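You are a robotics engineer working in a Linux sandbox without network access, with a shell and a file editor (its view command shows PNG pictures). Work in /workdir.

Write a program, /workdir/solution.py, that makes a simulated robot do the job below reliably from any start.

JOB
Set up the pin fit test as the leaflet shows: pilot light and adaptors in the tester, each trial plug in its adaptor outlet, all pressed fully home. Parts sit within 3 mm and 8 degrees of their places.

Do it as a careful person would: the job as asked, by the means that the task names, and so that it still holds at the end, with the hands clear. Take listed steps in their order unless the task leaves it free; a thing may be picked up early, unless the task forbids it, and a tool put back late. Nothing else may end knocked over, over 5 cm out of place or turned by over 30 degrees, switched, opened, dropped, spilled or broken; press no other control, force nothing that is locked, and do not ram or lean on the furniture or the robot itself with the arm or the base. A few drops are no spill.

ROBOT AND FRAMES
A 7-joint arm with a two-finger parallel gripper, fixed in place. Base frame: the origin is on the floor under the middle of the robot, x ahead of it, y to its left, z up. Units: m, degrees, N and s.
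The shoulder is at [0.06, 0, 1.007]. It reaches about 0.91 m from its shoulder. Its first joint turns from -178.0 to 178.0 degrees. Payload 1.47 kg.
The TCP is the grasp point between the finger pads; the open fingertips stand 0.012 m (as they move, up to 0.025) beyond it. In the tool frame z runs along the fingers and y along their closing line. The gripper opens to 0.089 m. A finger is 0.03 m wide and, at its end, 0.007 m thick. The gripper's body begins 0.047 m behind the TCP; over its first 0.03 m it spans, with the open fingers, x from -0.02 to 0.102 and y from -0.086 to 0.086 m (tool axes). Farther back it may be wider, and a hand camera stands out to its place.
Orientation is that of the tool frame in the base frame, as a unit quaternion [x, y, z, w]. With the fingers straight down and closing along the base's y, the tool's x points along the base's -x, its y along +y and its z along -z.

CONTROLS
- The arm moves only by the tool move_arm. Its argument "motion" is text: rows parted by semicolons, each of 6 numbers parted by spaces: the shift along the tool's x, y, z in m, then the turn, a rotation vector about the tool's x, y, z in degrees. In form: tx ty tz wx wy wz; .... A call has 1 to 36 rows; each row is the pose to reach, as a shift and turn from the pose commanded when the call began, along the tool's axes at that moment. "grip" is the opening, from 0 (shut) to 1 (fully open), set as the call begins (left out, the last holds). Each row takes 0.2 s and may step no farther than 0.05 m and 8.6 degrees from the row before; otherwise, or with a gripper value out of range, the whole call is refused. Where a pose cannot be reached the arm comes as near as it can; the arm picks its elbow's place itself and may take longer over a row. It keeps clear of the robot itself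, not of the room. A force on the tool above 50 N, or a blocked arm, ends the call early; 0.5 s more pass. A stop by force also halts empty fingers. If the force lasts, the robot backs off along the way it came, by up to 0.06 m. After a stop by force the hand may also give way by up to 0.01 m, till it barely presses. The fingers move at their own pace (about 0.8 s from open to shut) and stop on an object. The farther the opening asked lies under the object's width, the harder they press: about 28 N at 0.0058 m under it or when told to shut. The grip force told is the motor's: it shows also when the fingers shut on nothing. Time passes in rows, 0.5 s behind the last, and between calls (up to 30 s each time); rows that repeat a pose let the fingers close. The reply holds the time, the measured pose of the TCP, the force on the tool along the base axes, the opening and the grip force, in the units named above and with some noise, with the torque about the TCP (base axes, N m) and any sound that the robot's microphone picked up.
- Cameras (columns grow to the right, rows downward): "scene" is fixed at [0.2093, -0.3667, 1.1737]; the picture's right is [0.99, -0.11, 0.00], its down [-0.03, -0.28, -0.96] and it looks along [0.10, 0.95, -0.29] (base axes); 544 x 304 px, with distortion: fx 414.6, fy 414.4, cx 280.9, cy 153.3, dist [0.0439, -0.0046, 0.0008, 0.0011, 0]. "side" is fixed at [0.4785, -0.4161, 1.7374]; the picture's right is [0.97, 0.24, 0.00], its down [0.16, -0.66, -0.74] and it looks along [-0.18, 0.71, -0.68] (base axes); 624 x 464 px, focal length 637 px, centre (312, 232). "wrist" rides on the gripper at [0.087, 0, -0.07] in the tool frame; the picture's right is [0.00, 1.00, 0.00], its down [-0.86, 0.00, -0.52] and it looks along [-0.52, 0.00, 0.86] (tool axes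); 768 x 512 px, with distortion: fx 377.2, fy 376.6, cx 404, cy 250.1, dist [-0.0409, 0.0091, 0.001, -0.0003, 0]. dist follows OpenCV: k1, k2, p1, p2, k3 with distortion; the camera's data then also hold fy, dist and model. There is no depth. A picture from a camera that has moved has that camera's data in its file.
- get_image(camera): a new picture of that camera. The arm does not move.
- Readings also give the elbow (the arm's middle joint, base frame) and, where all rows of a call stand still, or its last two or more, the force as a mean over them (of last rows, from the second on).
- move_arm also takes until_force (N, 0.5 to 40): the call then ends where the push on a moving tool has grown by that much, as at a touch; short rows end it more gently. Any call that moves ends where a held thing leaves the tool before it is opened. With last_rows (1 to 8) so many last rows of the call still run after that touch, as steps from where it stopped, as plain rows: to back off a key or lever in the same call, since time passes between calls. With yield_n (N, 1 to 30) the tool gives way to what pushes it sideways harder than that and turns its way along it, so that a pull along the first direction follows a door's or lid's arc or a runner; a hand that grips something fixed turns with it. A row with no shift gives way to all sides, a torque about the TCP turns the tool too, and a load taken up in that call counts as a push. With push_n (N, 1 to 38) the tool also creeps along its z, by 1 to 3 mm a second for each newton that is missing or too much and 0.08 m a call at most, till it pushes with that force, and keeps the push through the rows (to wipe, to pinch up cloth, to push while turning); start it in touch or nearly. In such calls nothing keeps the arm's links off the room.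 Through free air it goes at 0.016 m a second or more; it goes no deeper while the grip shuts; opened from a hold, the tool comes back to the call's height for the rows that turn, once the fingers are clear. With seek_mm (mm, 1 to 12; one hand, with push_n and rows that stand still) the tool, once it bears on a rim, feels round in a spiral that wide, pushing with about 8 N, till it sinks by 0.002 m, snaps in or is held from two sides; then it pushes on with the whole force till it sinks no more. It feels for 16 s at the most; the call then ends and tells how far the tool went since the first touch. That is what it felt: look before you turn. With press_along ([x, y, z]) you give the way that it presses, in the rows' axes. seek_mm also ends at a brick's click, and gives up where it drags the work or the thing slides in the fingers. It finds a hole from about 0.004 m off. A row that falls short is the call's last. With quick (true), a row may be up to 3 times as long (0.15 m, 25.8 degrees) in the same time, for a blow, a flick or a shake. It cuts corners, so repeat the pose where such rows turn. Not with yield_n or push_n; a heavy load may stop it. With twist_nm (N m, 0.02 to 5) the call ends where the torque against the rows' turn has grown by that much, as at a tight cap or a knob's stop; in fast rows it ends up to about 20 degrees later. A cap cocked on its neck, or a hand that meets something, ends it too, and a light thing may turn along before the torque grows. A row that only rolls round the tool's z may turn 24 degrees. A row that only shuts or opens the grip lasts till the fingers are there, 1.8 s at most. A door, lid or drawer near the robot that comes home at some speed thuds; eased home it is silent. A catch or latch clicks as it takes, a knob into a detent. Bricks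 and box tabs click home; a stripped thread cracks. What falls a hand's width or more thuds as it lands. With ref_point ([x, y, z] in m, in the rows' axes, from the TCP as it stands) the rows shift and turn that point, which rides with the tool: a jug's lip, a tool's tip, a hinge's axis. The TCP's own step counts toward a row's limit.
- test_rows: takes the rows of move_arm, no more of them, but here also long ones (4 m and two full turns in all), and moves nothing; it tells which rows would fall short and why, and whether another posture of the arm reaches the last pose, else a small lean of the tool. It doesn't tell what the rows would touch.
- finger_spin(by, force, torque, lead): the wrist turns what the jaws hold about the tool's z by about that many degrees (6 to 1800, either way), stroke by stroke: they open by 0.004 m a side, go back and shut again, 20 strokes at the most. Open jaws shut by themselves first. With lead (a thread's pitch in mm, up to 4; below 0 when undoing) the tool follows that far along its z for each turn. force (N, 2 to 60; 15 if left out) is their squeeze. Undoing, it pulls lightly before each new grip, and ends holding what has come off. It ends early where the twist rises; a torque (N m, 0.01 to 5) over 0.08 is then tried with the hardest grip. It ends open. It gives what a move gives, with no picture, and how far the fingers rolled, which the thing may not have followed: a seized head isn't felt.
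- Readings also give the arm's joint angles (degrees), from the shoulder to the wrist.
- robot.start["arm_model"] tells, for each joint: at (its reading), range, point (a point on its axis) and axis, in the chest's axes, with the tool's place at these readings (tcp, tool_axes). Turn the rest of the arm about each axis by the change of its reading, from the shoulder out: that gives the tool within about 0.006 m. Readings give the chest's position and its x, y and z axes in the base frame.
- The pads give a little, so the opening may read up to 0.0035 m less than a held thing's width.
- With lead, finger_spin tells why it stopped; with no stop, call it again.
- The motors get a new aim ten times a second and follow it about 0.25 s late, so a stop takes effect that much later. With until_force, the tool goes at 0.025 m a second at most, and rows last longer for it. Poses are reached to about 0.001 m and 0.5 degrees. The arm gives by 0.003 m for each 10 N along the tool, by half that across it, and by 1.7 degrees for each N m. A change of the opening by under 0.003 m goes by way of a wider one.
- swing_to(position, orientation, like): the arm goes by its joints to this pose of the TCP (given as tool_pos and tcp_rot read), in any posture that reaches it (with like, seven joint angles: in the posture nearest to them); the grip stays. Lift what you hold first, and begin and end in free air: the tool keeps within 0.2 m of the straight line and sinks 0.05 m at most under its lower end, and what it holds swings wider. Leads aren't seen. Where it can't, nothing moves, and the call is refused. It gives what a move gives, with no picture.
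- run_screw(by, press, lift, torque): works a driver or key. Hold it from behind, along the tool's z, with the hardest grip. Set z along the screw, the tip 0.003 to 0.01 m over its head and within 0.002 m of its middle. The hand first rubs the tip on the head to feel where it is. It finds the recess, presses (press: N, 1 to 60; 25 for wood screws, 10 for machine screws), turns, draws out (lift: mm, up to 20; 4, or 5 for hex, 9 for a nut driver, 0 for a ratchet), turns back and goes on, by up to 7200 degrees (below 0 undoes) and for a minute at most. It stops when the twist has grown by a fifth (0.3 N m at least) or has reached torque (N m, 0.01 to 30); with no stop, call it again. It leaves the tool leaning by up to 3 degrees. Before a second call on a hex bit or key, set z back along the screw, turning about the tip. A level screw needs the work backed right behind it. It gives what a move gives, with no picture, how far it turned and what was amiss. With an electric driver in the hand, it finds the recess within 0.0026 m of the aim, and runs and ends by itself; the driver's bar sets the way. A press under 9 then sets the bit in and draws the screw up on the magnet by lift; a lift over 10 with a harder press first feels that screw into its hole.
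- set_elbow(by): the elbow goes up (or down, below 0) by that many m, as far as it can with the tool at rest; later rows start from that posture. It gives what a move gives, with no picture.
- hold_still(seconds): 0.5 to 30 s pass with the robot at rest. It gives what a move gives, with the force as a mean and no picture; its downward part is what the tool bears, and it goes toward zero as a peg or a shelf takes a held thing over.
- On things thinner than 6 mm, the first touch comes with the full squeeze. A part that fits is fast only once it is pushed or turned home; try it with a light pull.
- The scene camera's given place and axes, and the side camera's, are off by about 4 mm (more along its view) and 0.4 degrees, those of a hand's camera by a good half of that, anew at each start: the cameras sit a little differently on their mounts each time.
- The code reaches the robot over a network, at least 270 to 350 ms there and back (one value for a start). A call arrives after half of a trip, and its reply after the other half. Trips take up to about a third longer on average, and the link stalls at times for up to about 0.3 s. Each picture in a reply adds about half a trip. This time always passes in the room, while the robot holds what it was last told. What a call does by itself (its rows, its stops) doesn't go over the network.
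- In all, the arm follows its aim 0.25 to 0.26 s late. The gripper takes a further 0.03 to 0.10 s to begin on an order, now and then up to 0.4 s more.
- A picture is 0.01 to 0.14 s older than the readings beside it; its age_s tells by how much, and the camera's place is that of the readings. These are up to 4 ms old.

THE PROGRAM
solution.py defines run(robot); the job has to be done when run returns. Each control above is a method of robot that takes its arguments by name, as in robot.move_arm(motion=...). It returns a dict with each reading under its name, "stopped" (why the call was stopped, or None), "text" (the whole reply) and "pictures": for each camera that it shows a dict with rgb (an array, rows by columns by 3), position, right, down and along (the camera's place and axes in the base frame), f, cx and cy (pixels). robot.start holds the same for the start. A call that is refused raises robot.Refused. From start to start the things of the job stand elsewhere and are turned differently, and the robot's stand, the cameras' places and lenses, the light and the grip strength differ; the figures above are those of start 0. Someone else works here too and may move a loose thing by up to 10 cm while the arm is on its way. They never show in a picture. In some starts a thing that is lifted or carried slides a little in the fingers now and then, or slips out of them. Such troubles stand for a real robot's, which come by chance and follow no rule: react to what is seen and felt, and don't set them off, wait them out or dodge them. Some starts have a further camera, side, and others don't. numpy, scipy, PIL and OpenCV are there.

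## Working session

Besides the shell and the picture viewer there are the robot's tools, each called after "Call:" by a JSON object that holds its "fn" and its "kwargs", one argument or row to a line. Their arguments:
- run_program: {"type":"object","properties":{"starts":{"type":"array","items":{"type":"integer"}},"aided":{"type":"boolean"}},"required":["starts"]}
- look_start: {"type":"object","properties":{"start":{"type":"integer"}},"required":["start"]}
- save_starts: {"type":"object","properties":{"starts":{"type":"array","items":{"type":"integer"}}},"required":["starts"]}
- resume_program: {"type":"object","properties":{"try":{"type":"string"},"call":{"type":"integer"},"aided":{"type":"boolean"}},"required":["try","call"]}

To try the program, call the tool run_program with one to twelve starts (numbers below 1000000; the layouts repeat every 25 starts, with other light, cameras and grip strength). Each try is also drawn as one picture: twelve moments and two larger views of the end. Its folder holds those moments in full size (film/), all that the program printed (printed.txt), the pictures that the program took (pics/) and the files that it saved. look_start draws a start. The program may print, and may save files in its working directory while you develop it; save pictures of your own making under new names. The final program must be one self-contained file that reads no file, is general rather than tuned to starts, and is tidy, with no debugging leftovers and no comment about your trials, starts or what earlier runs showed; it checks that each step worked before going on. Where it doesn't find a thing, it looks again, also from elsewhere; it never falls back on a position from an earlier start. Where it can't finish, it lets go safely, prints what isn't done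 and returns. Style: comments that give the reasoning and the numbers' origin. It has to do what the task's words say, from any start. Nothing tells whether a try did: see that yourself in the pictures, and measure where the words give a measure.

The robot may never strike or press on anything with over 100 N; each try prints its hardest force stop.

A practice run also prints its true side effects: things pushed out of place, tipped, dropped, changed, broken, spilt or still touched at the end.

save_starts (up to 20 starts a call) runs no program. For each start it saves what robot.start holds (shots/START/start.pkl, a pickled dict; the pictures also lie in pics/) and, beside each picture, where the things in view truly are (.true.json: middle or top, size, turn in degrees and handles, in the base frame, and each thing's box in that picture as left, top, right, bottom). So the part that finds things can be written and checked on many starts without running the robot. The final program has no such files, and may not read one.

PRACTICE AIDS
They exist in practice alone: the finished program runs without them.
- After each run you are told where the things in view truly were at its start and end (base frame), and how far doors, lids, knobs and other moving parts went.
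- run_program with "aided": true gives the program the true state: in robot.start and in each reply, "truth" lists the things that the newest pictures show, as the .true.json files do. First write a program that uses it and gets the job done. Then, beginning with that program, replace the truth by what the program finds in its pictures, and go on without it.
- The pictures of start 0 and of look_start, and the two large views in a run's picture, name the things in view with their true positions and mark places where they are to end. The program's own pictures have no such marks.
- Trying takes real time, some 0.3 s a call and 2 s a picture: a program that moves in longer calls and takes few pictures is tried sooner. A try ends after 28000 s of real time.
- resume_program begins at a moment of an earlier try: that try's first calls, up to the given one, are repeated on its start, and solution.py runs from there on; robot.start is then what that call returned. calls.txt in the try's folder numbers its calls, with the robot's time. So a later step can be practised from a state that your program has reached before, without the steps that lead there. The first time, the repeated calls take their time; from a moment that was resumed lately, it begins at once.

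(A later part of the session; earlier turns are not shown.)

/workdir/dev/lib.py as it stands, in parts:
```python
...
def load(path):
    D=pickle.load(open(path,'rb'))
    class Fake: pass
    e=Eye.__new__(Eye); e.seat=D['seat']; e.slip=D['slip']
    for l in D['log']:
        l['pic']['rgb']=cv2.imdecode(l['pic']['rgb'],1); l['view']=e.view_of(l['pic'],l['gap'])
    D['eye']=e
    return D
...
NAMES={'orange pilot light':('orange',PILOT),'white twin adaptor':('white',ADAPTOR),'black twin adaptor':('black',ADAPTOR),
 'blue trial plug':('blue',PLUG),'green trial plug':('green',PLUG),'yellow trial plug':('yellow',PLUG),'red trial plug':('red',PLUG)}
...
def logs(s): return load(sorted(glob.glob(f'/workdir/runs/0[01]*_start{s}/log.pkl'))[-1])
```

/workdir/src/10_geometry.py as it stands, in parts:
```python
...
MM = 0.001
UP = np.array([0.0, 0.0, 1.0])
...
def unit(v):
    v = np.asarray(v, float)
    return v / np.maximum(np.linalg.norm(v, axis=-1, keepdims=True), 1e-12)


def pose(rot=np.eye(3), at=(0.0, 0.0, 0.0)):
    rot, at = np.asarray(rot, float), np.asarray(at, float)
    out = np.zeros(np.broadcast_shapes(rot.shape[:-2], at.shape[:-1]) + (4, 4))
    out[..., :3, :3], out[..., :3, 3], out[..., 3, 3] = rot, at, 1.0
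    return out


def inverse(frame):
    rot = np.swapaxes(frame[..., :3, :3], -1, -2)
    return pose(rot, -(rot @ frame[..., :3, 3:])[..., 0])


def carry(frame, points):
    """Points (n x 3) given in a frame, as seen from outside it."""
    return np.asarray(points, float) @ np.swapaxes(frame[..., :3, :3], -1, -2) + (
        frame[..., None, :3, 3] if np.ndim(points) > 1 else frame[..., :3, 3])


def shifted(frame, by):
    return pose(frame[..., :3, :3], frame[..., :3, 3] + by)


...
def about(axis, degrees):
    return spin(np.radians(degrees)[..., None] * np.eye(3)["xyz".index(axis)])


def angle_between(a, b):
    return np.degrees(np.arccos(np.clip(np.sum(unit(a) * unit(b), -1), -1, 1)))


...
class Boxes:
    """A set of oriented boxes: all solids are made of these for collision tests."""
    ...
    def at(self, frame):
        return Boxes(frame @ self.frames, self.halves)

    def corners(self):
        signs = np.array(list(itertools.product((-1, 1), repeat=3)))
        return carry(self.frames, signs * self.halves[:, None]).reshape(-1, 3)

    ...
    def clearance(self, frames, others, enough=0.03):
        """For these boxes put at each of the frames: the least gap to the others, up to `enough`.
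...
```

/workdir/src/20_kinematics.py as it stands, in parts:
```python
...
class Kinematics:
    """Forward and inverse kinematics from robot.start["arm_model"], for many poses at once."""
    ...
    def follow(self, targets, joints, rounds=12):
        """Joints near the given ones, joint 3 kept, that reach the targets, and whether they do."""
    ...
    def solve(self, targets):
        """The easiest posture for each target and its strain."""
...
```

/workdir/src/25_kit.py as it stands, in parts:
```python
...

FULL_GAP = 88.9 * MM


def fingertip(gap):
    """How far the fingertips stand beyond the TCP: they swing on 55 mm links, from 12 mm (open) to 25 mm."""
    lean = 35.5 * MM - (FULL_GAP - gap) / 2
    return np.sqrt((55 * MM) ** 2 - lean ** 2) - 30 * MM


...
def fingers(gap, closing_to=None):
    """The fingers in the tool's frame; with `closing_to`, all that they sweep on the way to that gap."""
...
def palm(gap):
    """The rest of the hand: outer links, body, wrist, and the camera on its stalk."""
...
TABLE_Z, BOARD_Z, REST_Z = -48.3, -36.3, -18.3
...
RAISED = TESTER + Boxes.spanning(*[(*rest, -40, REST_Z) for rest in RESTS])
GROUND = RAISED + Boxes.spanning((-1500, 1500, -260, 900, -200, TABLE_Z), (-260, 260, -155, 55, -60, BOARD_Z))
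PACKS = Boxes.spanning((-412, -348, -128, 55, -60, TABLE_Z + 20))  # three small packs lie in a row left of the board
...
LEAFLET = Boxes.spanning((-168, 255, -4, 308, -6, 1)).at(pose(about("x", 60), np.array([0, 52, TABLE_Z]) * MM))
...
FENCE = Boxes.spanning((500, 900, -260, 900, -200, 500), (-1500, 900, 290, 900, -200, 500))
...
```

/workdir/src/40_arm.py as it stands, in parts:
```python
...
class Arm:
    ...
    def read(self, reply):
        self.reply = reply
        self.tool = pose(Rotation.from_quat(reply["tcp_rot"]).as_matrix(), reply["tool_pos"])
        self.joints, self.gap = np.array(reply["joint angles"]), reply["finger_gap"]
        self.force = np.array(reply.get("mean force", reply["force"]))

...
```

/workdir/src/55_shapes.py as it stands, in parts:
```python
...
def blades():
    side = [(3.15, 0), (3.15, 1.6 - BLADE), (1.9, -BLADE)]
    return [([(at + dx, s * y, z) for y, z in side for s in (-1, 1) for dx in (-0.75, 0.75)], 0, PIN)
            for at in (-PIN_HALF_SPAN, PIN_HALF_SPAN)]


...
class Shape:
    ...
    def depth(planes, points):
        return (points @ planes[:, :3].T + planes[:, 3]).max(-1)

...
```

View /workdir/v/a.png

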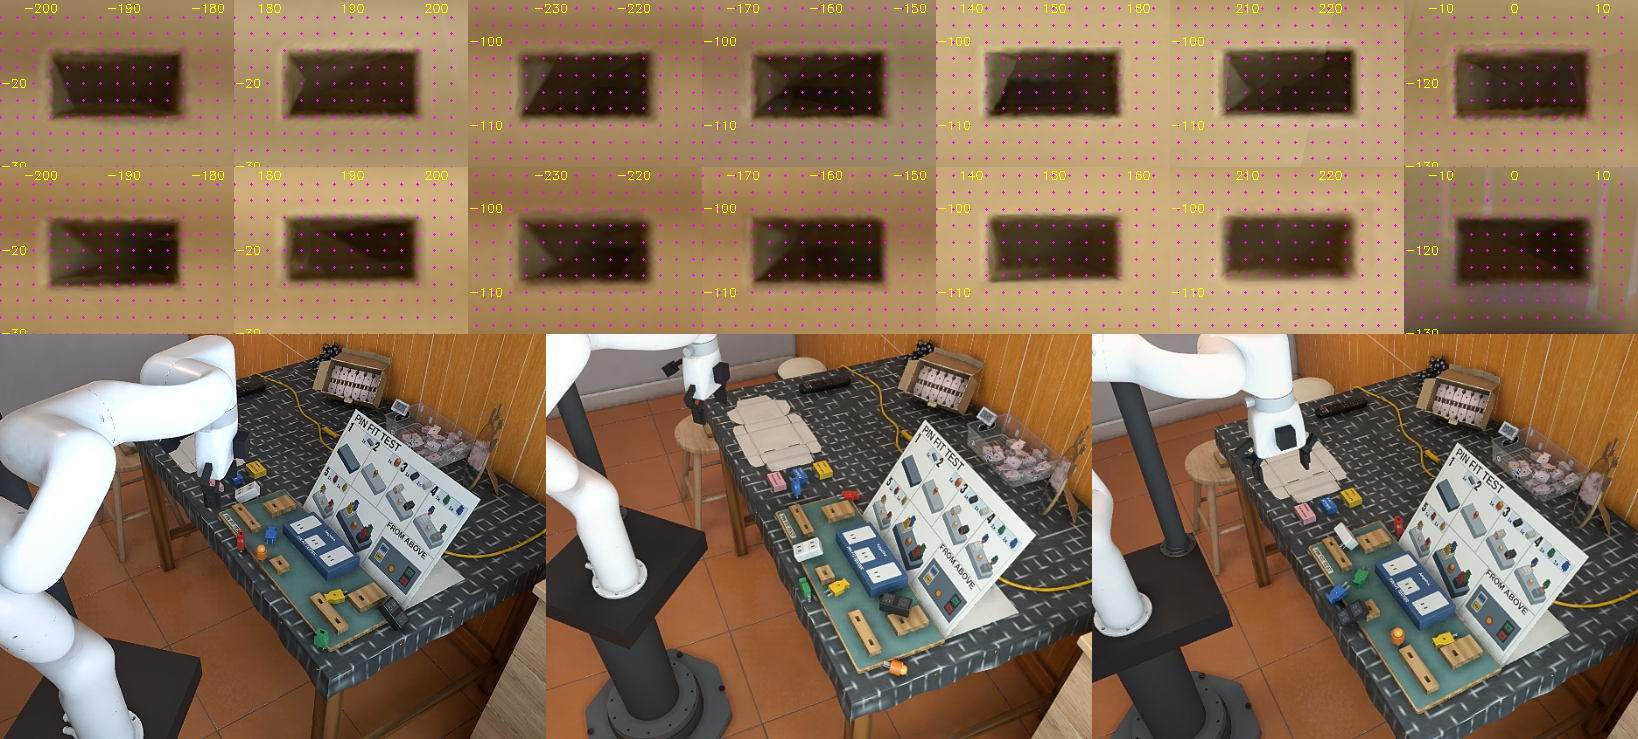

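```bash
cd /workdir; cat > src/75_plan.py <<'E'
# ---------------------------------------------------------------- planning holds

class Holds:
    """The ways to hold a shape between two opposite faces, as tool frames in the part's frame.

    jaws: (closing direction, width in mm). Holds of one family differ only in where the pads lie on the faces."""

    def __init__(self, shape, jaws, across=(-10, -5, 0, 5, 10)):
        rows = []
        for axis, width in jaws:
            width, first = width * MM, unit(np.cross(axis, UP if abs(axis[2]) < 0.5 else [1.0, 0, 0]))
            plane = np.stack(np.meshgrid(*[np.arange(-35, 36, 1.5) * MM] * 2), -1).reshape(-1, 2) @ [first, np.cross(axis, first)]
            face = shape.middle + plane
            face = face[np.all([np.min([shape.depth(planes, face + side * (width / 2 - 0.3 * MM) * axis)
                                        for planes in shape.planes], 0) < 0 for side in (-1, 1)], 0)]
            turns = np.array([np.c_[side * first, side * axis, np.cross(first, axis)] @ about("y", angle)
                              for side in (-1, 1) for angle in np.arange(0, 360, 7.5)])
            tips = np.array([(x, 0, z) for x in across for z in range(-10, 23, 4)]) * MM
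            frames = (pose(turns, face.mean(0))[:, None] @ pose(at=tips - [0, 0, fingertip(width)])).reshape(-1, 4, 4)
            family = np.repeat(np.arange(len(turns)), len(tips)) + 1000 * len(rows)
            local = carry(inverse(frames), face)
            touch = (np.abs(local[..., 0]) < 14 * MM) & (np.abs(local[..., 2] - fingertip(width) + 20 * MM) < 19 * MM)
            count = np.maximum(touch.sum(1), 1)
            centre = touch @ face / count[:, None]
            # Friction resists pivoting by the spread of the patch that the pads cover; the push home acts along the blades.
            spread = np.sqrt((touch * np.sum((face - centre[:, None]) ** 2, -1)).sum(1) / count)
            lever = np.abs(np.cross(centre, UP) @ axis)
            keep = np.nonzero(spread > 3.6 * MM)[0]
            keep = keep[(fingers(width + 3 * MM).clearance(frames[keep], shape.solid) > 0.5 * MM)
                        & (palm(width).clearance(frames[keep], shape.solid) > 4 * MM)]
            flaw = np.maximum(0, 7 * MM - spread) / (2.5 * MM) + 0.4 * lever / np.maximum(spread, MM) + 0.01 * np.abs(
                carry(inverse(frames), shape.middle)[:, 0]) / MM
            rows.append((frames[keep], np.full(len(keep), width), family[keep], flaw[keep]))
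        self.frames, self.width, self.family, self.flaw = (np.concatenate(column) for column in zip(*rows))


@functools.cache
def holds_of(shape):
    x, y, z = np.eye(3)
    if shape is PILOT:
        return Holds(shape, [(about("z", angle) @ x, 27.8) for angle in range(0, 180, 15)], (-10, -5, 0, 5, 10))
    if shape is ADAPTOR:
        return Holds(shape, [(x, 35.9), (y, 65.8), (z, ADAPTOR_TOP)], range(-24, 25, 6))
    return Holds(shape, [(x, 27.3), (y, 15.7)], range(-16, 17, 4))


def way_out(tools):
    """The steepest direction in which open fingers slide off what stands between them."""
    closing = tools[..., :3, 1]
    return unit(UP - closing[..., 2:] * closing)


class Stop:
    """A place where a part is taken or left, and the hand's tool frame, opening and postures there."""

    def __init__(self, place, tool, opening, joints, above, joints_above, short):
        self.place, self.tool, self.opening, self.joints = place, tool, opening, joints
        self.above, self.joints_above, self.short = above, joints_above, short


class Planner:
    """Chooses the hold for one part, and a place on the way if no one hold will do."""

    LEAST_ROOM = 1.2 * MM  # twice the error of a part's place
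    SPARE = 2.5 * MM       # between each open finger and the part, at the least
    RISE = 0.045           # lifts any part clear of the rests and the tester

    def __init__(self, arm, shape, kit, fixed, loose):
        self.arm, self.shape, self.kit, self.fixed, self.loose = arm, shape, kit, fixed, loose
        self.holds = holds_of(shape)

    def room(self, tools, width, spare):
        """Room round the hand. Loose parts get 1.5 mm more, as they topple, and the palm 4 mm more."""
        jaws = fingers(width + 2 * spare, width)
        room = jaws.clearance(tools, self.fixed, 8 * MM)
        i = np.nonzero(room > 0)[0]
        room[i] = np.minimum(room[i], jaws.clearance(tools[i], self.loose, 10 * MM) - 1.5 * MM)
        i = np.nonzero(room > 0)[0]
        room[i] = np.minimum(room[i], palm(width + 2 * spare).clearance(tools[i], self.fixed + self.loose, 12 * MM) - 4 * MM)
        return room

    def rate(self, place, among, shorts=(0,)):
        """What each hold costs with the part at a place; in an outlet the hand may stop short by one of `shorts`."""
        holds, tools = self.holds, place @ self.holds.frames
        cost, short = np.full(len(tools), np.inf), np.zeros(len(tools))
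        among = among & (tools[:, 2, 2] < -0.1) & (np.abs(tools[:, 2, 1]) < 0.85)
        for width, lift in itertools.product(np.unique(holds.width[among]), shorts):
            i = np.nonzero(among & (holds.width == width) & np.isinf(cost))[0]
            room = self.room(shifted(tools[i], lift * UP), width, self.SPARE)
            i, room = i[room > self.LEAST_ROOM], room[room > self.LEAST_ROOM]
            cost[i], short[i] = np.maximum(0, 4.5 * MM - room) / (4 * MM) + lift / (8 * MM), lift
        # One hold of each family stands for all of it in the test of reach.
        free = np.nonzero(np.isfinite(cost))[0]
        free = free[np.argsort(cost[free] + holds.flaw[free])]
        _, first, member = np.unique(holds.family[free], return_index=True, return_inverse=True)
        cost[free] += 0.7 * self.arm.kin.solve(tools[free[first]])[1][member]
        return cost, short

    def stop(self, place, hold, width, short=0.0):
        """Work out one hold at one place in full; None if the arm or the way out doesn't allow it."""
        tool = shifted(place @ hold, short * UP)
        path = shifted(tool, np.linspace(0, self.RISE, 7)[:, None] * way_out(tool))
        joints, strain = self.arm.kin.solve(tool)
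        raised, reached = self.arm.kin.follow(path[-1:], joints)
        if not (np.isfinite(strain[0]) and reached[0] and np.isfinite(self.arm.kin.strain(raised)[0])):
            return None
        if self.arm.room(joints, Boxes(), self.fixed + self.loose)[0] < 0.01:
            return None
        # The fingers open as wide as they can without coming nearer to anything than they have to.
        rooms = {spare: self.room(path, width, spare).min() for spare in (7 * MM, 5.5 * MM, 4 * MM, self.SPARE)}
        spare = max(rooms, key=lambda spare: min(rooms[spare], spare - MM))
        own = palm(width).clearance(path, self.shape.solid.at(shifted(place, short * UP))).min()
        if rooms[spare] < 0.5 * self.LEAST_ROOM or own < 3 * MM:
            return None
        return Stop(place, tool, width + 2 * spare, joints[0], path[-1], raised[0], short)

    def best(self, cost, start, end, short):
        """The cheapest hold that works out at both places: (its cost, width, both stops)."""
        tried = []
        for i in np.argsort(cost)[:300]:
            if np.isinf(cost[i]) or len(tried) > 24:
                break
            if tried.count(self.holds.family[i]) < 2:
                tried.append(self.holds.family[i])
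                hold, width = self.holds.frames[i], self.holds.width[i]
                take = self.stop(start, hold, width)
                leave = take and self.stop(end, hold, width, short[i])
                if leave:
                    return cost[i], width, take, leave
        return np.inf, None, None, None

    def rate_outlet(self, place, among):
        """As rate, for plugging in: an upright hand pushes straightest, and the camera should see the blades."""
        cost, short = self.rate(place, among, np.array([0, 2, 4, 6]) * MM)
        cost += 1.2 * (1 + self.holds.frames[:, 2, 2]) + 0.5 * self.holds.flaw
        if self.shape is PILOT:
            cost += np.maximum(0, 65 - angle_between(carry(self.holds.frames, CAMERA_SEAT), UP)) / 20
        return cost, short

    def waysides(self):
        """Where a part can wait to be taken anew: upright in a rest's hole, or lying on a free patch of the board."""
        places = [(self.kit @ pose(about("z", turn), np.array([x, y, REST_Z]) * MM), True)
                  for x, y in REST_HOLES for turn in (0, 180)]
        lying = [about("y", 90), about("y", -90)] if self.shape is ADAPTOR else [about("x", 90), about("y", 90)]
        spots = np.array([(x, y, BOARD_Z) for x in range(-135, 136, 15) for y in (-125, -105, -85)]
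                         + [(x, y, BOARD_Z) for x in (-133, 133, -235, 235) for y in (-60, -30, 0)]) * MM
        for rot in lying + [about("x", 180)] * (self.shape is ADAPTOR):
            foot = np.r_[(rot @ self.shape.middle)[:2], (self.shape.body.corners() @ rot[2]).min()]
            for yaw in range(0, 360, 30):
                poses = self.kit @ pose(about("z", yaw), spots) @ pose(rot, -foot)
                room = self.shape.solid.clearance(poses, (RAISED + LEAFLET).at(self.kit) + self.loose, 0.05)
                on_board = (np.abs(carry(inverse(self.kit) @ poses, self.shape.body.corners())[..., :2] - [0, -0.05]) < [0.26, 0.11]).all((1, 2))
                i = np.argmax(room * on_board)
                if room[i] * on_board[i] > 6 * MM:
                    places.append((poses[i], False))
        return [(place, hole) for place, hole in places if self.shape.solid.clearance(place, self.loose)[0] > 6 * MM]

    def few(self, cost, each=3):
        """The cheapest few holds of each family."""
        order = np.lexsort((cost, self.holds.family))
        rank = np.arange(len(order)) - np.searchsorted(self.holds.family[order], self.holds.family[order])
        return np.isin(np.arange(len(cost)), order[rank < each]) & np.isfinite(cost)

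    def plan(self, start, goals, patience=3.0):
        """The next move: (cost of the whole way, kind of its end, width, both stops), or None.

        A straight move is taken unless its cost is over `patience` and a way with a halt is cheaper."""
        anyhow = np.ones(len(self.holds.flaw), bool)
        taking = self.rate(start, anyhow)[0] + self.holds.flaw
        plans = []
        for goal in goals:
            ending, short = self.rate_outlet(goal, np.isfinite(taking))
            plans.append((*self.best(taking + ending, start, goal, short), "outlet"))
        if min(plan[0] for plan in plans) > patience and np.isfinite(taking).any():
            ending = np.min([self.rate_outlet(goal, anyhow)[0] for goal in goals], 0) + self.holds.flaw
            first, second = self.few(taking), self.few(ending)
            for place, hole in self.waysides():
                leaving = taking + self.rate(place, first)[0] + hole * 0.6 * (1 + self.holds.frames[:, 2, 2])
                if leaving.min() < min(plan[0] for plan in plans) + 8:
                    # With no way on from there yet, a place where the part lies freer may still open one.
                    onward = min((ending + self.rate(place, second)[0]).min(), 12 - 2 * place[2, 2])
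                    if leaving.min() + onward + 1 < min(plan[0] for plan in plans):
                        plans.append((*self.best(leaving + onward + 1, start, place, 0 * leaving), "hole" if hole else "board"))
        plan = min(plans, key=lambda plan: plan[0])
        return plan if np.isfinite(plan[0]) else None


E
python - <<'E'
p='/workdir/src/25_kit.py'; s=open(p).read()
s=s.replace('FULL_GAP = 88.9 * MM\n','FULL_GAP = 88.9 * MM\nCAMERA_SEAT = np.array([87, 0, -70]) * MM\n')
open(p,'w').write(s)
E
cat > dev/t17.py <<'E'
exec(open('/workdir/dev/lib.py').read())
t0=time.time(); print([len(holds_of(s).flaw) for s in (PLUG,ADAPTOR,PILOT)],time.time()-t0)
def goal_of(col,K):
    x={'orange':0,'white':-1,'blue':-1,'yellow':-1}.get(col,1)*66; y=-18+(34 if col in('blue','green') else 0); z=0 if col in ('orange','white','black') else ADAPTOR_TOP
    g=K@pose(at=np.array([x,y,z])*MM)
    return [g] if col in ('white','black') else [g,g@pose(about('z',180))]
class FA(Arm):
    def __init__(s,st): s.kin=Kinematics(st); s.joints=np.array(st['joint angles'])
for s in map(int,sys.argv[1].split(',')):
    D=logs(s); F=pickle.load(open(f'dev/fit{s}.pkl','rb')); K=D['kit']; arm=FA(D['start']); fixed=(GROUND+LEAFLET+PACKS+FENCE).at(K); done=[]
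    for n,(col,shape) in NAMES.items():
        loose=Boxes()
        for m,(c2,s2) in NAMES.items():
            if m!=n and m not in done: loose=loose+s2.solid.at(F[m])
        for it in range(4):
            t0=time.time(); pl=Planner(arm,shape,K,fixed,loose).plan(F[n],goal_of(col,K))
            if pl is None: print(s,col,'NO PLAN',carry(inverse(K),F[n][:3,3])*1e3,angle_between(F[n][:3,2],UP)); break
            c,w,a,b,kind=pl
            print(s,'%-6s'%col,'tilt %3.0f'%angle_between(F[n][:3,2],UP),kind,'cost %.1f w %.0f'%(c,w*1e3),'lean %.0f cam%+.1f spare %.1f -> lean %.0f cam%+.1f spare %.1f short %.0f'%(angle_between(a.tool[:3,2],-UP),a.tool[2,0],(a.opening-w)*500,angle_between(b.tool[:3,2],-UP),b.tool[2,0],(b.opening-w)*500,b.short*1e3),'%.0fs'%(time.time()-t0),flush=True)
            F[n]=b.place
            if kind=='outlet': break
        done.append(n); fixed=fixed+shape.body.at(goal_of(col,K)[0])
E
export OMP_NUM_THREADS=1 OPENBLAS_NUM_THREADS=1; python dev/t17.py 0,1,4 > v/o1.txt 2>&1 & python dev/t17.py 7,16,10 > v/o2.txt 2>&1; wait; cat v/o1.txt v/o2.txt
```

```text
[13708, 17988, 5440] 13.195327281951904
0 orange tilt   1 outlet cost 1.9 w 28 lean 31 cam-0.5 spare 7.0 -> lean 30 cam-0.5 spare 4.0 short 6 1s
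0 white  tilt  30 outlet cost 0.1 w 66 lean 31 cam+0.1 spare 7.0 -> lean 7 cam+0.1 spare 7.0 short 0 1s
0 black  tilt  31 outlet cost 0.2 w 36 lean 16 cam-0.3 spare 7.0 -> lean 15 cam+0.3 spare 7.0 short 0 2s
/workdir/src/75_plan.py:183: RuntimeWarning: invalid value encountered in multiply
  plans.append((*self.best(leaving + onward + 1, start, place, 0 * leaving), "hole" if hole else "board"))
0 blue   tilt  90 board cost 14.1 w 27 lean 15 cam-0.3 spare 4.0 -> lean 15 cam-0.3 spare 7.0 short 0 6s
0 blue   tilt  90 hole cost 3.1 w 27 lean 15 cam-0.3 spare 7.0 -> lean 75 cam+1.0 spare 5.5 short 0 8s
0 blue   tilt   0 outlet cost 0.0 w 16 lean 0 cam-0.0 spare 7.0 -> lean 0 cam+0.0 spare 7.0 short 0 2s
0 green  tilt   0 outlet cost 0.0 w 16 lean 0 cam+0.0 spare 7.0 -> lean 0 cam+0.0 spare 7.0 short 0 3s
0 yellow tilt  90 hole cost 3.4 w 27 lean 7 cam-0.1 spare 7.0 -> lean 83 cam+1.0 spare 5.5 short 0 10s
0 yellow tilt   0 outlet cost 0.2 w 27 lean 0 cam+0.0 spare 7.0 -> lean 0 cam+0.0 spare 7.0 short 0 5s
0 red    tilt   0 outlet cost 0.2 w 27 lean 0 cam-0.0 spare 7.0 -> lean 0 cam+0.0 spare 7.0 short 0 5s
1 orange NO PLAN [273.1358 -86.8294 -34.058 ] 91.32099894867335
1 white  tilt  21 outlet cost 0.2 w 66 lean 29 cam-0.3 spare 7.0 -> lean 15 cam-0.3 spare 7.0 short 0 2s
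1 black  tilt   5 outlet cost 0.0 w 66 lean 5 cam+0.1 spare 7.0 -> lean 0 cam-0.0 spare 7.0 short 0 2s
1 blue   tilt   0 outlet cost 0.0 w 16 lean 0 cam-0.0 spare 7.0 -> lean 0 cam+0.0 spare 7.0 short 0 4s
1 green  tilt  90 outlet cost 2.1 w 16 lean 68 cam+0.9 spare 2.5 -> lean 23 cam-0.4 spare 7.0 short 0 1s
1 yellow tilt  90 board cost 14.2 w 27 lean 7 cam+0.1 spare 2.5 -> lean 7 cam+0.1 spare 7.0 short 0 8s
1 yellow tilt  90 outlet cost 3.3 w 27 lean 22 cam+0.4 spare 5.5 -> lean 68 cam-0.9 spare 5.5 short 0 8s
1 red    tilt  98 hole cost 3.7 w 27 lean 15 cam-0.3 spare 4.0 -> lean 83 cam+1.0 spare 7.0 short 0 9s
1 red    tilt   0 outlet cost 0.2 w 27 lean 0 cam-0.0 spare 7.0 -> lean 0 cam+0.0 spare 7.0 short 0 4s
4 orange tilt   2 outlet cost 2.1 w 28 lean 32 cam-0.5 spare 7.0 -> lean 30 cam-0.5 spare 4.0 short 0 1s
4 white  tilt  18 outlet cost 0.2 w 36 lean 3 cam-0.0 spare 5.5 -> lean 15 cam+0.3 spare 7.0 short 0 1s
4 black  tilt   4 outlet cost 0.0 w 66 lean 4 cam-0.0 spare 5.5 -> lean 0 cam+0.0 spare 7.0 short 0 2s
4 blue   tilt   0 outlet cost 0.0 w 16 lean 0 cam+0.0 spare 7.0 -> lean 0 cam-0.0 spare 7.0 short 0 3s
4 green  tilt   0 outlet cost 0.0 w 16 lean 7 cam+0.1 spare 7.0 -> lean 7 cam+0.1 spare 7.0 short 0 3s
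4 yellow NO PLAN [162.7118 -69.9086 -22.1169] 90.86582820779448
4 red    tilt  90 outlet cost 3.6 w 27 lean 23 cam+0.4 spare 4.0 -> lean 68 cam-0.9 spare 7.0 short 0 8s
[13708, 17988, 5440] 14.068231105804443
7 orange tilt   1 outlet cost 1.9 w 28 lean 31 cam-0.5 spare 7.0 -> lean 30 cam-0.5 spare 5.5 short 6 1s
7 white  tilt  59 outlet cost 0.8 w 66 lean 21 cam-0.4 spare 7.0 -> lean 37 cam+0.6 spare 7.0 short 0 1s
7 black  tilt  41 outlet cost 0.0 w 66 lean 41 cam-0.3 spare 5.5 -> lean 0 cam-0.0 spare 7.0 short 0 2s
7 blue   tilt 114 outlet cost 3.3 w 27 lean 47 cam-0.7 spare 4.0 -> lean 68 cam+0.9 spare 4.0 short 0 7s
/workdir/src/75_plan.py:183: RuntimeWarning: invalid value encountered in multiply
  plans.append((*self.best(leaving + onward + 1, start, place, 0 * leaving), "hole" if hole else "board"))
7 green  tilt  90 hole cost 3.1 w 27 lean 8 cam-0.1 spare 5.5 -> lean 83 cam+1.0 spare 7.0 short 0 9s
7 green  tilt   0 outlet cost 0.0 w 16 lean 7 cam+0.1 spare 7.0 -> lean 7 cam+0.1 spare 7.0 short 0 3s
7 yellow NO PLAN [152.5081   0.366  -27.8676] 90.36352702508728
7 red    tilt   0 outlet cost 1.6 w 16 lean 15 cam-0.3 spare 7.0 -> lean 15 cam-0.3 spare 7.0 short 6 1s
16 orange tilt   0 outlet cost 2.3 w 28 lean 30 cam-0.5 spare 5.5 -> lean 30 cam-0.5 spare 7.0 short 6 1s
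16 white  tilt  91 board cost 2.3 w 27 lean 1 cam+0.0 spare 7.0 -> lean 0 cam+0.0 spare 7.0 short 0 6s
16 white  tilt  90 outlet cost 0.8 w 66 lean 52 cam+0.8 spare 4.0 -> lean 38 cam-0.6 spare 7.0 short 0 1s
16 black  tilt 179 board cost 13.7 w 66 lean 30 cam-0.5 spare 5.5 -> lean 60 cam+0.9 spare 4.0 short 0 5s
16 black  tilt  90 outlet cost 2.9 w 66 lean 15 cam-0.3 spare 4.0 -> lean 75 cam+1.0 spare 7.0 short 4 1s
16 blue   tilt   0 outlet cost 0.0 w 16 lean 0 cam-0.0 spare 7.0 -> lean 0 cam-0.0 spare 7.0 short 0 3s
16 green  tilt   0 outlet cost 0.0 w 16 lean 0 cam-0.0 spare 7.0 -> lean 0 cam-0.0 spare 7.0 short 0 3s
16 yellow NO PLAN [156.2733 -66.2796 -27.6597] 90.17086579217694
16 red    tilt   0 outlet cost 0.2 w 27 lean 0 cam+0.0 spare 7.0 -> lean 0 cam+0.0 spare 7.0 short 0 6s
10 orange tilt   2 outlet cost 2.1 w 28 lean 29 cam-0.5 spare 7.0 -> lean 30 cam-0.5 spare 4.0 short 0 1s
10 white  tilt  90 board cost 5.2 w 27 lean 8 cam-0.1 spare 7.0 -> lean 8 cam-0.1 spare 7.0 short 0 5s
10 white  tilt  90 outlet cost 0.8 w 66 lean 60 cam+0.9 spare 5.5 -> lean 30 cam-0.5 spare 7.0 short 0 1s
10 black  tilt   1 outlet cost 0.0 w 66 lean 1 cam-0.0 spare 7.0 -> lean 0 cam+0.0 spare 7.0 short 0 2s
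10 blue   tilt   0 outlet cost 0.0 w 16 lean 7 cam+0.1 spare 7.0 -> lean 7 cam+0.1 spare 7.0 short 0 2s
10 green  tilt   0 outlet cost 0.0 w 16 lean 0 cam-0.0 spare 7.0 -> lean 0 cam-0.0 spare 7.0 short 0 3s
10 yellow NO PLAN [151.2755   0.8649 -21.9063] 90.21403288207888
10 red    tilt  90 outlet cost 3.1 w 27 lean 15 cam-0.3 spare 2.5 -> lean 75 cam+1.0 spare 7.0 short 4 8s
```

```bash
cd /workdir; ls -la . src dev | head -120; wc -l src/*.py
```

```text
.:
total 72
drwxr-xr-x  9 agent agent  4096 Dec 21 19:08 .
drwxr-xr-x 22 root  root   4096 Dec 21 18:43 ..
drwxr-xr-x  2 agent agent  4096 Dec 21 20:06 dev
drwxr-xr-x  2 agent agent  4096 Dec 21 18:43 pics
drwxr-xr-x 20 agent agent  4096 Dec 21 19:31 runs
drwxr-xr-x 32 agent agent  4096 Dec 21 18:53 shots
-rw-r--r--  1 agent agent 33056 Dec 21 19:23 solution.py
drwxr-xr-x  2 agent agent  4096 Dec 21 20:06 src
drwxr-xr-x  3 agent agent  4096 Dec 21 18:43 start0
drwxr-xr-x  2 agent agent  4096 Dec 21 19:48 v

dev:
total 156
drwxr-xr-x 2 agent agent 4096 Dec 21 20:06 .
drwxr-xr-x 9 agent agent 4096 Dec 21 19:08 ..
-rw-r--r-- 1 agent agent 2510 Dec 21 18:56 base.py
-rw-r--r-- 1 agent agent  763 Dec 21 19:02 cal0.py
-rw-r--r-- 1 agent agent  440 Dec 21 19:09 cal005.pkl
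-rw-r--r-- 1 agent agent 3161 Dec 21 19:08 cal1.py
-rw-r--r-- 1 agent agent 2436 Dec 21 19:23 collect.py
-rw-r--r-- 1 agent agent 1379 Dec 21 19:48 fit0.pkl
-rw-r--r-- 1 agent agent 1379 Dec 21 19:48 fit1.pkl
-rw-r--r-- 1 agent agent 1379 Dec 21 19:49 fit10.pkl
-rw-r--r-- 1 agent agent 1379 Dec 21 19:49 fit11.pkl
-rw-r--r-- 1 agent agent 1379 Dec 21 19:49 fit16.pkl
-rw-r--r-- 1 agent agent 1379 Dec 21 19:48 fit2.pkl
-rw-r--r-- 1 agent agent 1379 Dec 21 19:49 fit3.pkl
-rw-r--r-- 1 agent agent 1379 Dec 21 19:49 fit4.pkl
-rw-r--r-- 1 agent agent 1379 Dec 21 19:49 fit5.pkl
-rw-r--r-- 1 agent agent 1379 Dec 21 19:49 fit6.pkl
-rw-r--r-- 1 agent agent 1379 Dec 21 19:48 fit7.pkl
-rw-r--r-- 1 agent agent 1379 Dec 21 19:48 fit8.pkl
-rw-r--r-- 1 agent agent 1379 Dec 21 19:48 fit9.pkl
-rw-r--r-- 1 agent agent 3223 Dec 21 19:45 lib.py
-rw-r--r-- 1 agent agent 1207 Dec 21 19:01 mont.py
-rw-r--r-- 1 agent agent  801 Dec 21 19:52 t1.py
-rw-r--r-- 1 agent agent 2701 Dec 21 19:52 t10.py
-rw-r--r-- 1 agent agent 1474 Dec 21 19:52 t11.py
-rw-r--r-- 1 agent agent  635 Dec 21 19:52 t12.py
-rw-r--r-- 1 agent agent  912 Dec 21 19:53 t13.py
-rw-r--r-- 1 agent agent  612 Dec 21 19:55 t14.py
-rw-r--r-- 1 agent agent  756 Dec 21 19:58 t15.py
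-rw-r--r-- 1 agent agent  648 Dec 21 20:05 t16.py
-rw-r--r-- 1 agent agent 1644 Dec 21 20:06 t17.py
-rw-r--r-- 1 agent agent 2290 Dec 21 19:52 t2.py
-rw-r--r-- 1 agent agent  585 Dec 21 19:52 t3.py
-rw-r--r-- 1 agent agent  493 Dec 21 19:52 t4.py
-rw-r--r-- 1 agent agent  608 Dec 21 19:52 t5.py
-rw-r--r-- 1 agent agent  601 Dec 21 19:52 t6.py
-rw-r--r-- 1 agent agent  680 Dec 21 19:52 t7.py
-rw-r--r-- 1 agent agent 1077 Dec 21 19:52 t8.py
-rw-r--r-- 1 agent agent 1089 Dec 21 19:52 t9.py

src:
total 96
drwxr-xr-x 2 agent agent  4096 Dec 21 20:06 .
drwxr-xr-x 9 agent agent  4096 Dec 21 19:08 ..
-rw-r--r-- 1 agent agent  5444 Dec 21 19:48 10_geometry.py
-rw-r--r-- 1 agent agent  4755 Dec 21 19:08 20_kinematics.py
-rw-r--r-- 1 agent agent  3318 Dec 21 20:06 25_kit.py
-rw-r--r-- 1 agent agent  2276 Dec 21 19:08 30_view.py
-rw-r--r-- 1 agent agent  5704 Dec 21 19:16 40_arm.py
-rw-r--r-- 1 agent agent  6540 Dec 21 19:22 50_tester.py
-rw-r--r-- 1 agent agent  8194 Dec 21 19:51 55_shapes.py
-rw-r--r-- 1 agent agent 17045 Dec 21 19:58 60_parts.py
-rw-r--r-- 1 agent agent  3020 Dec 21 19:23 70_eye.py
-rw-r--r-- 1 agent agent 11491 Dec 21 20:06 75_plan.py
  143 src/10_geometry.py
   81 src/20_kinematics.py
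   54 src/25_kit.py
   49 src/30_view.py
  102 src/40_arm.py
  118 src/50_tester.py
  137 src/55_shapes.py
  287 src/60_parts.py
   62 src/70_eye.py
  187 src/75_plan.py
 1220 total
```

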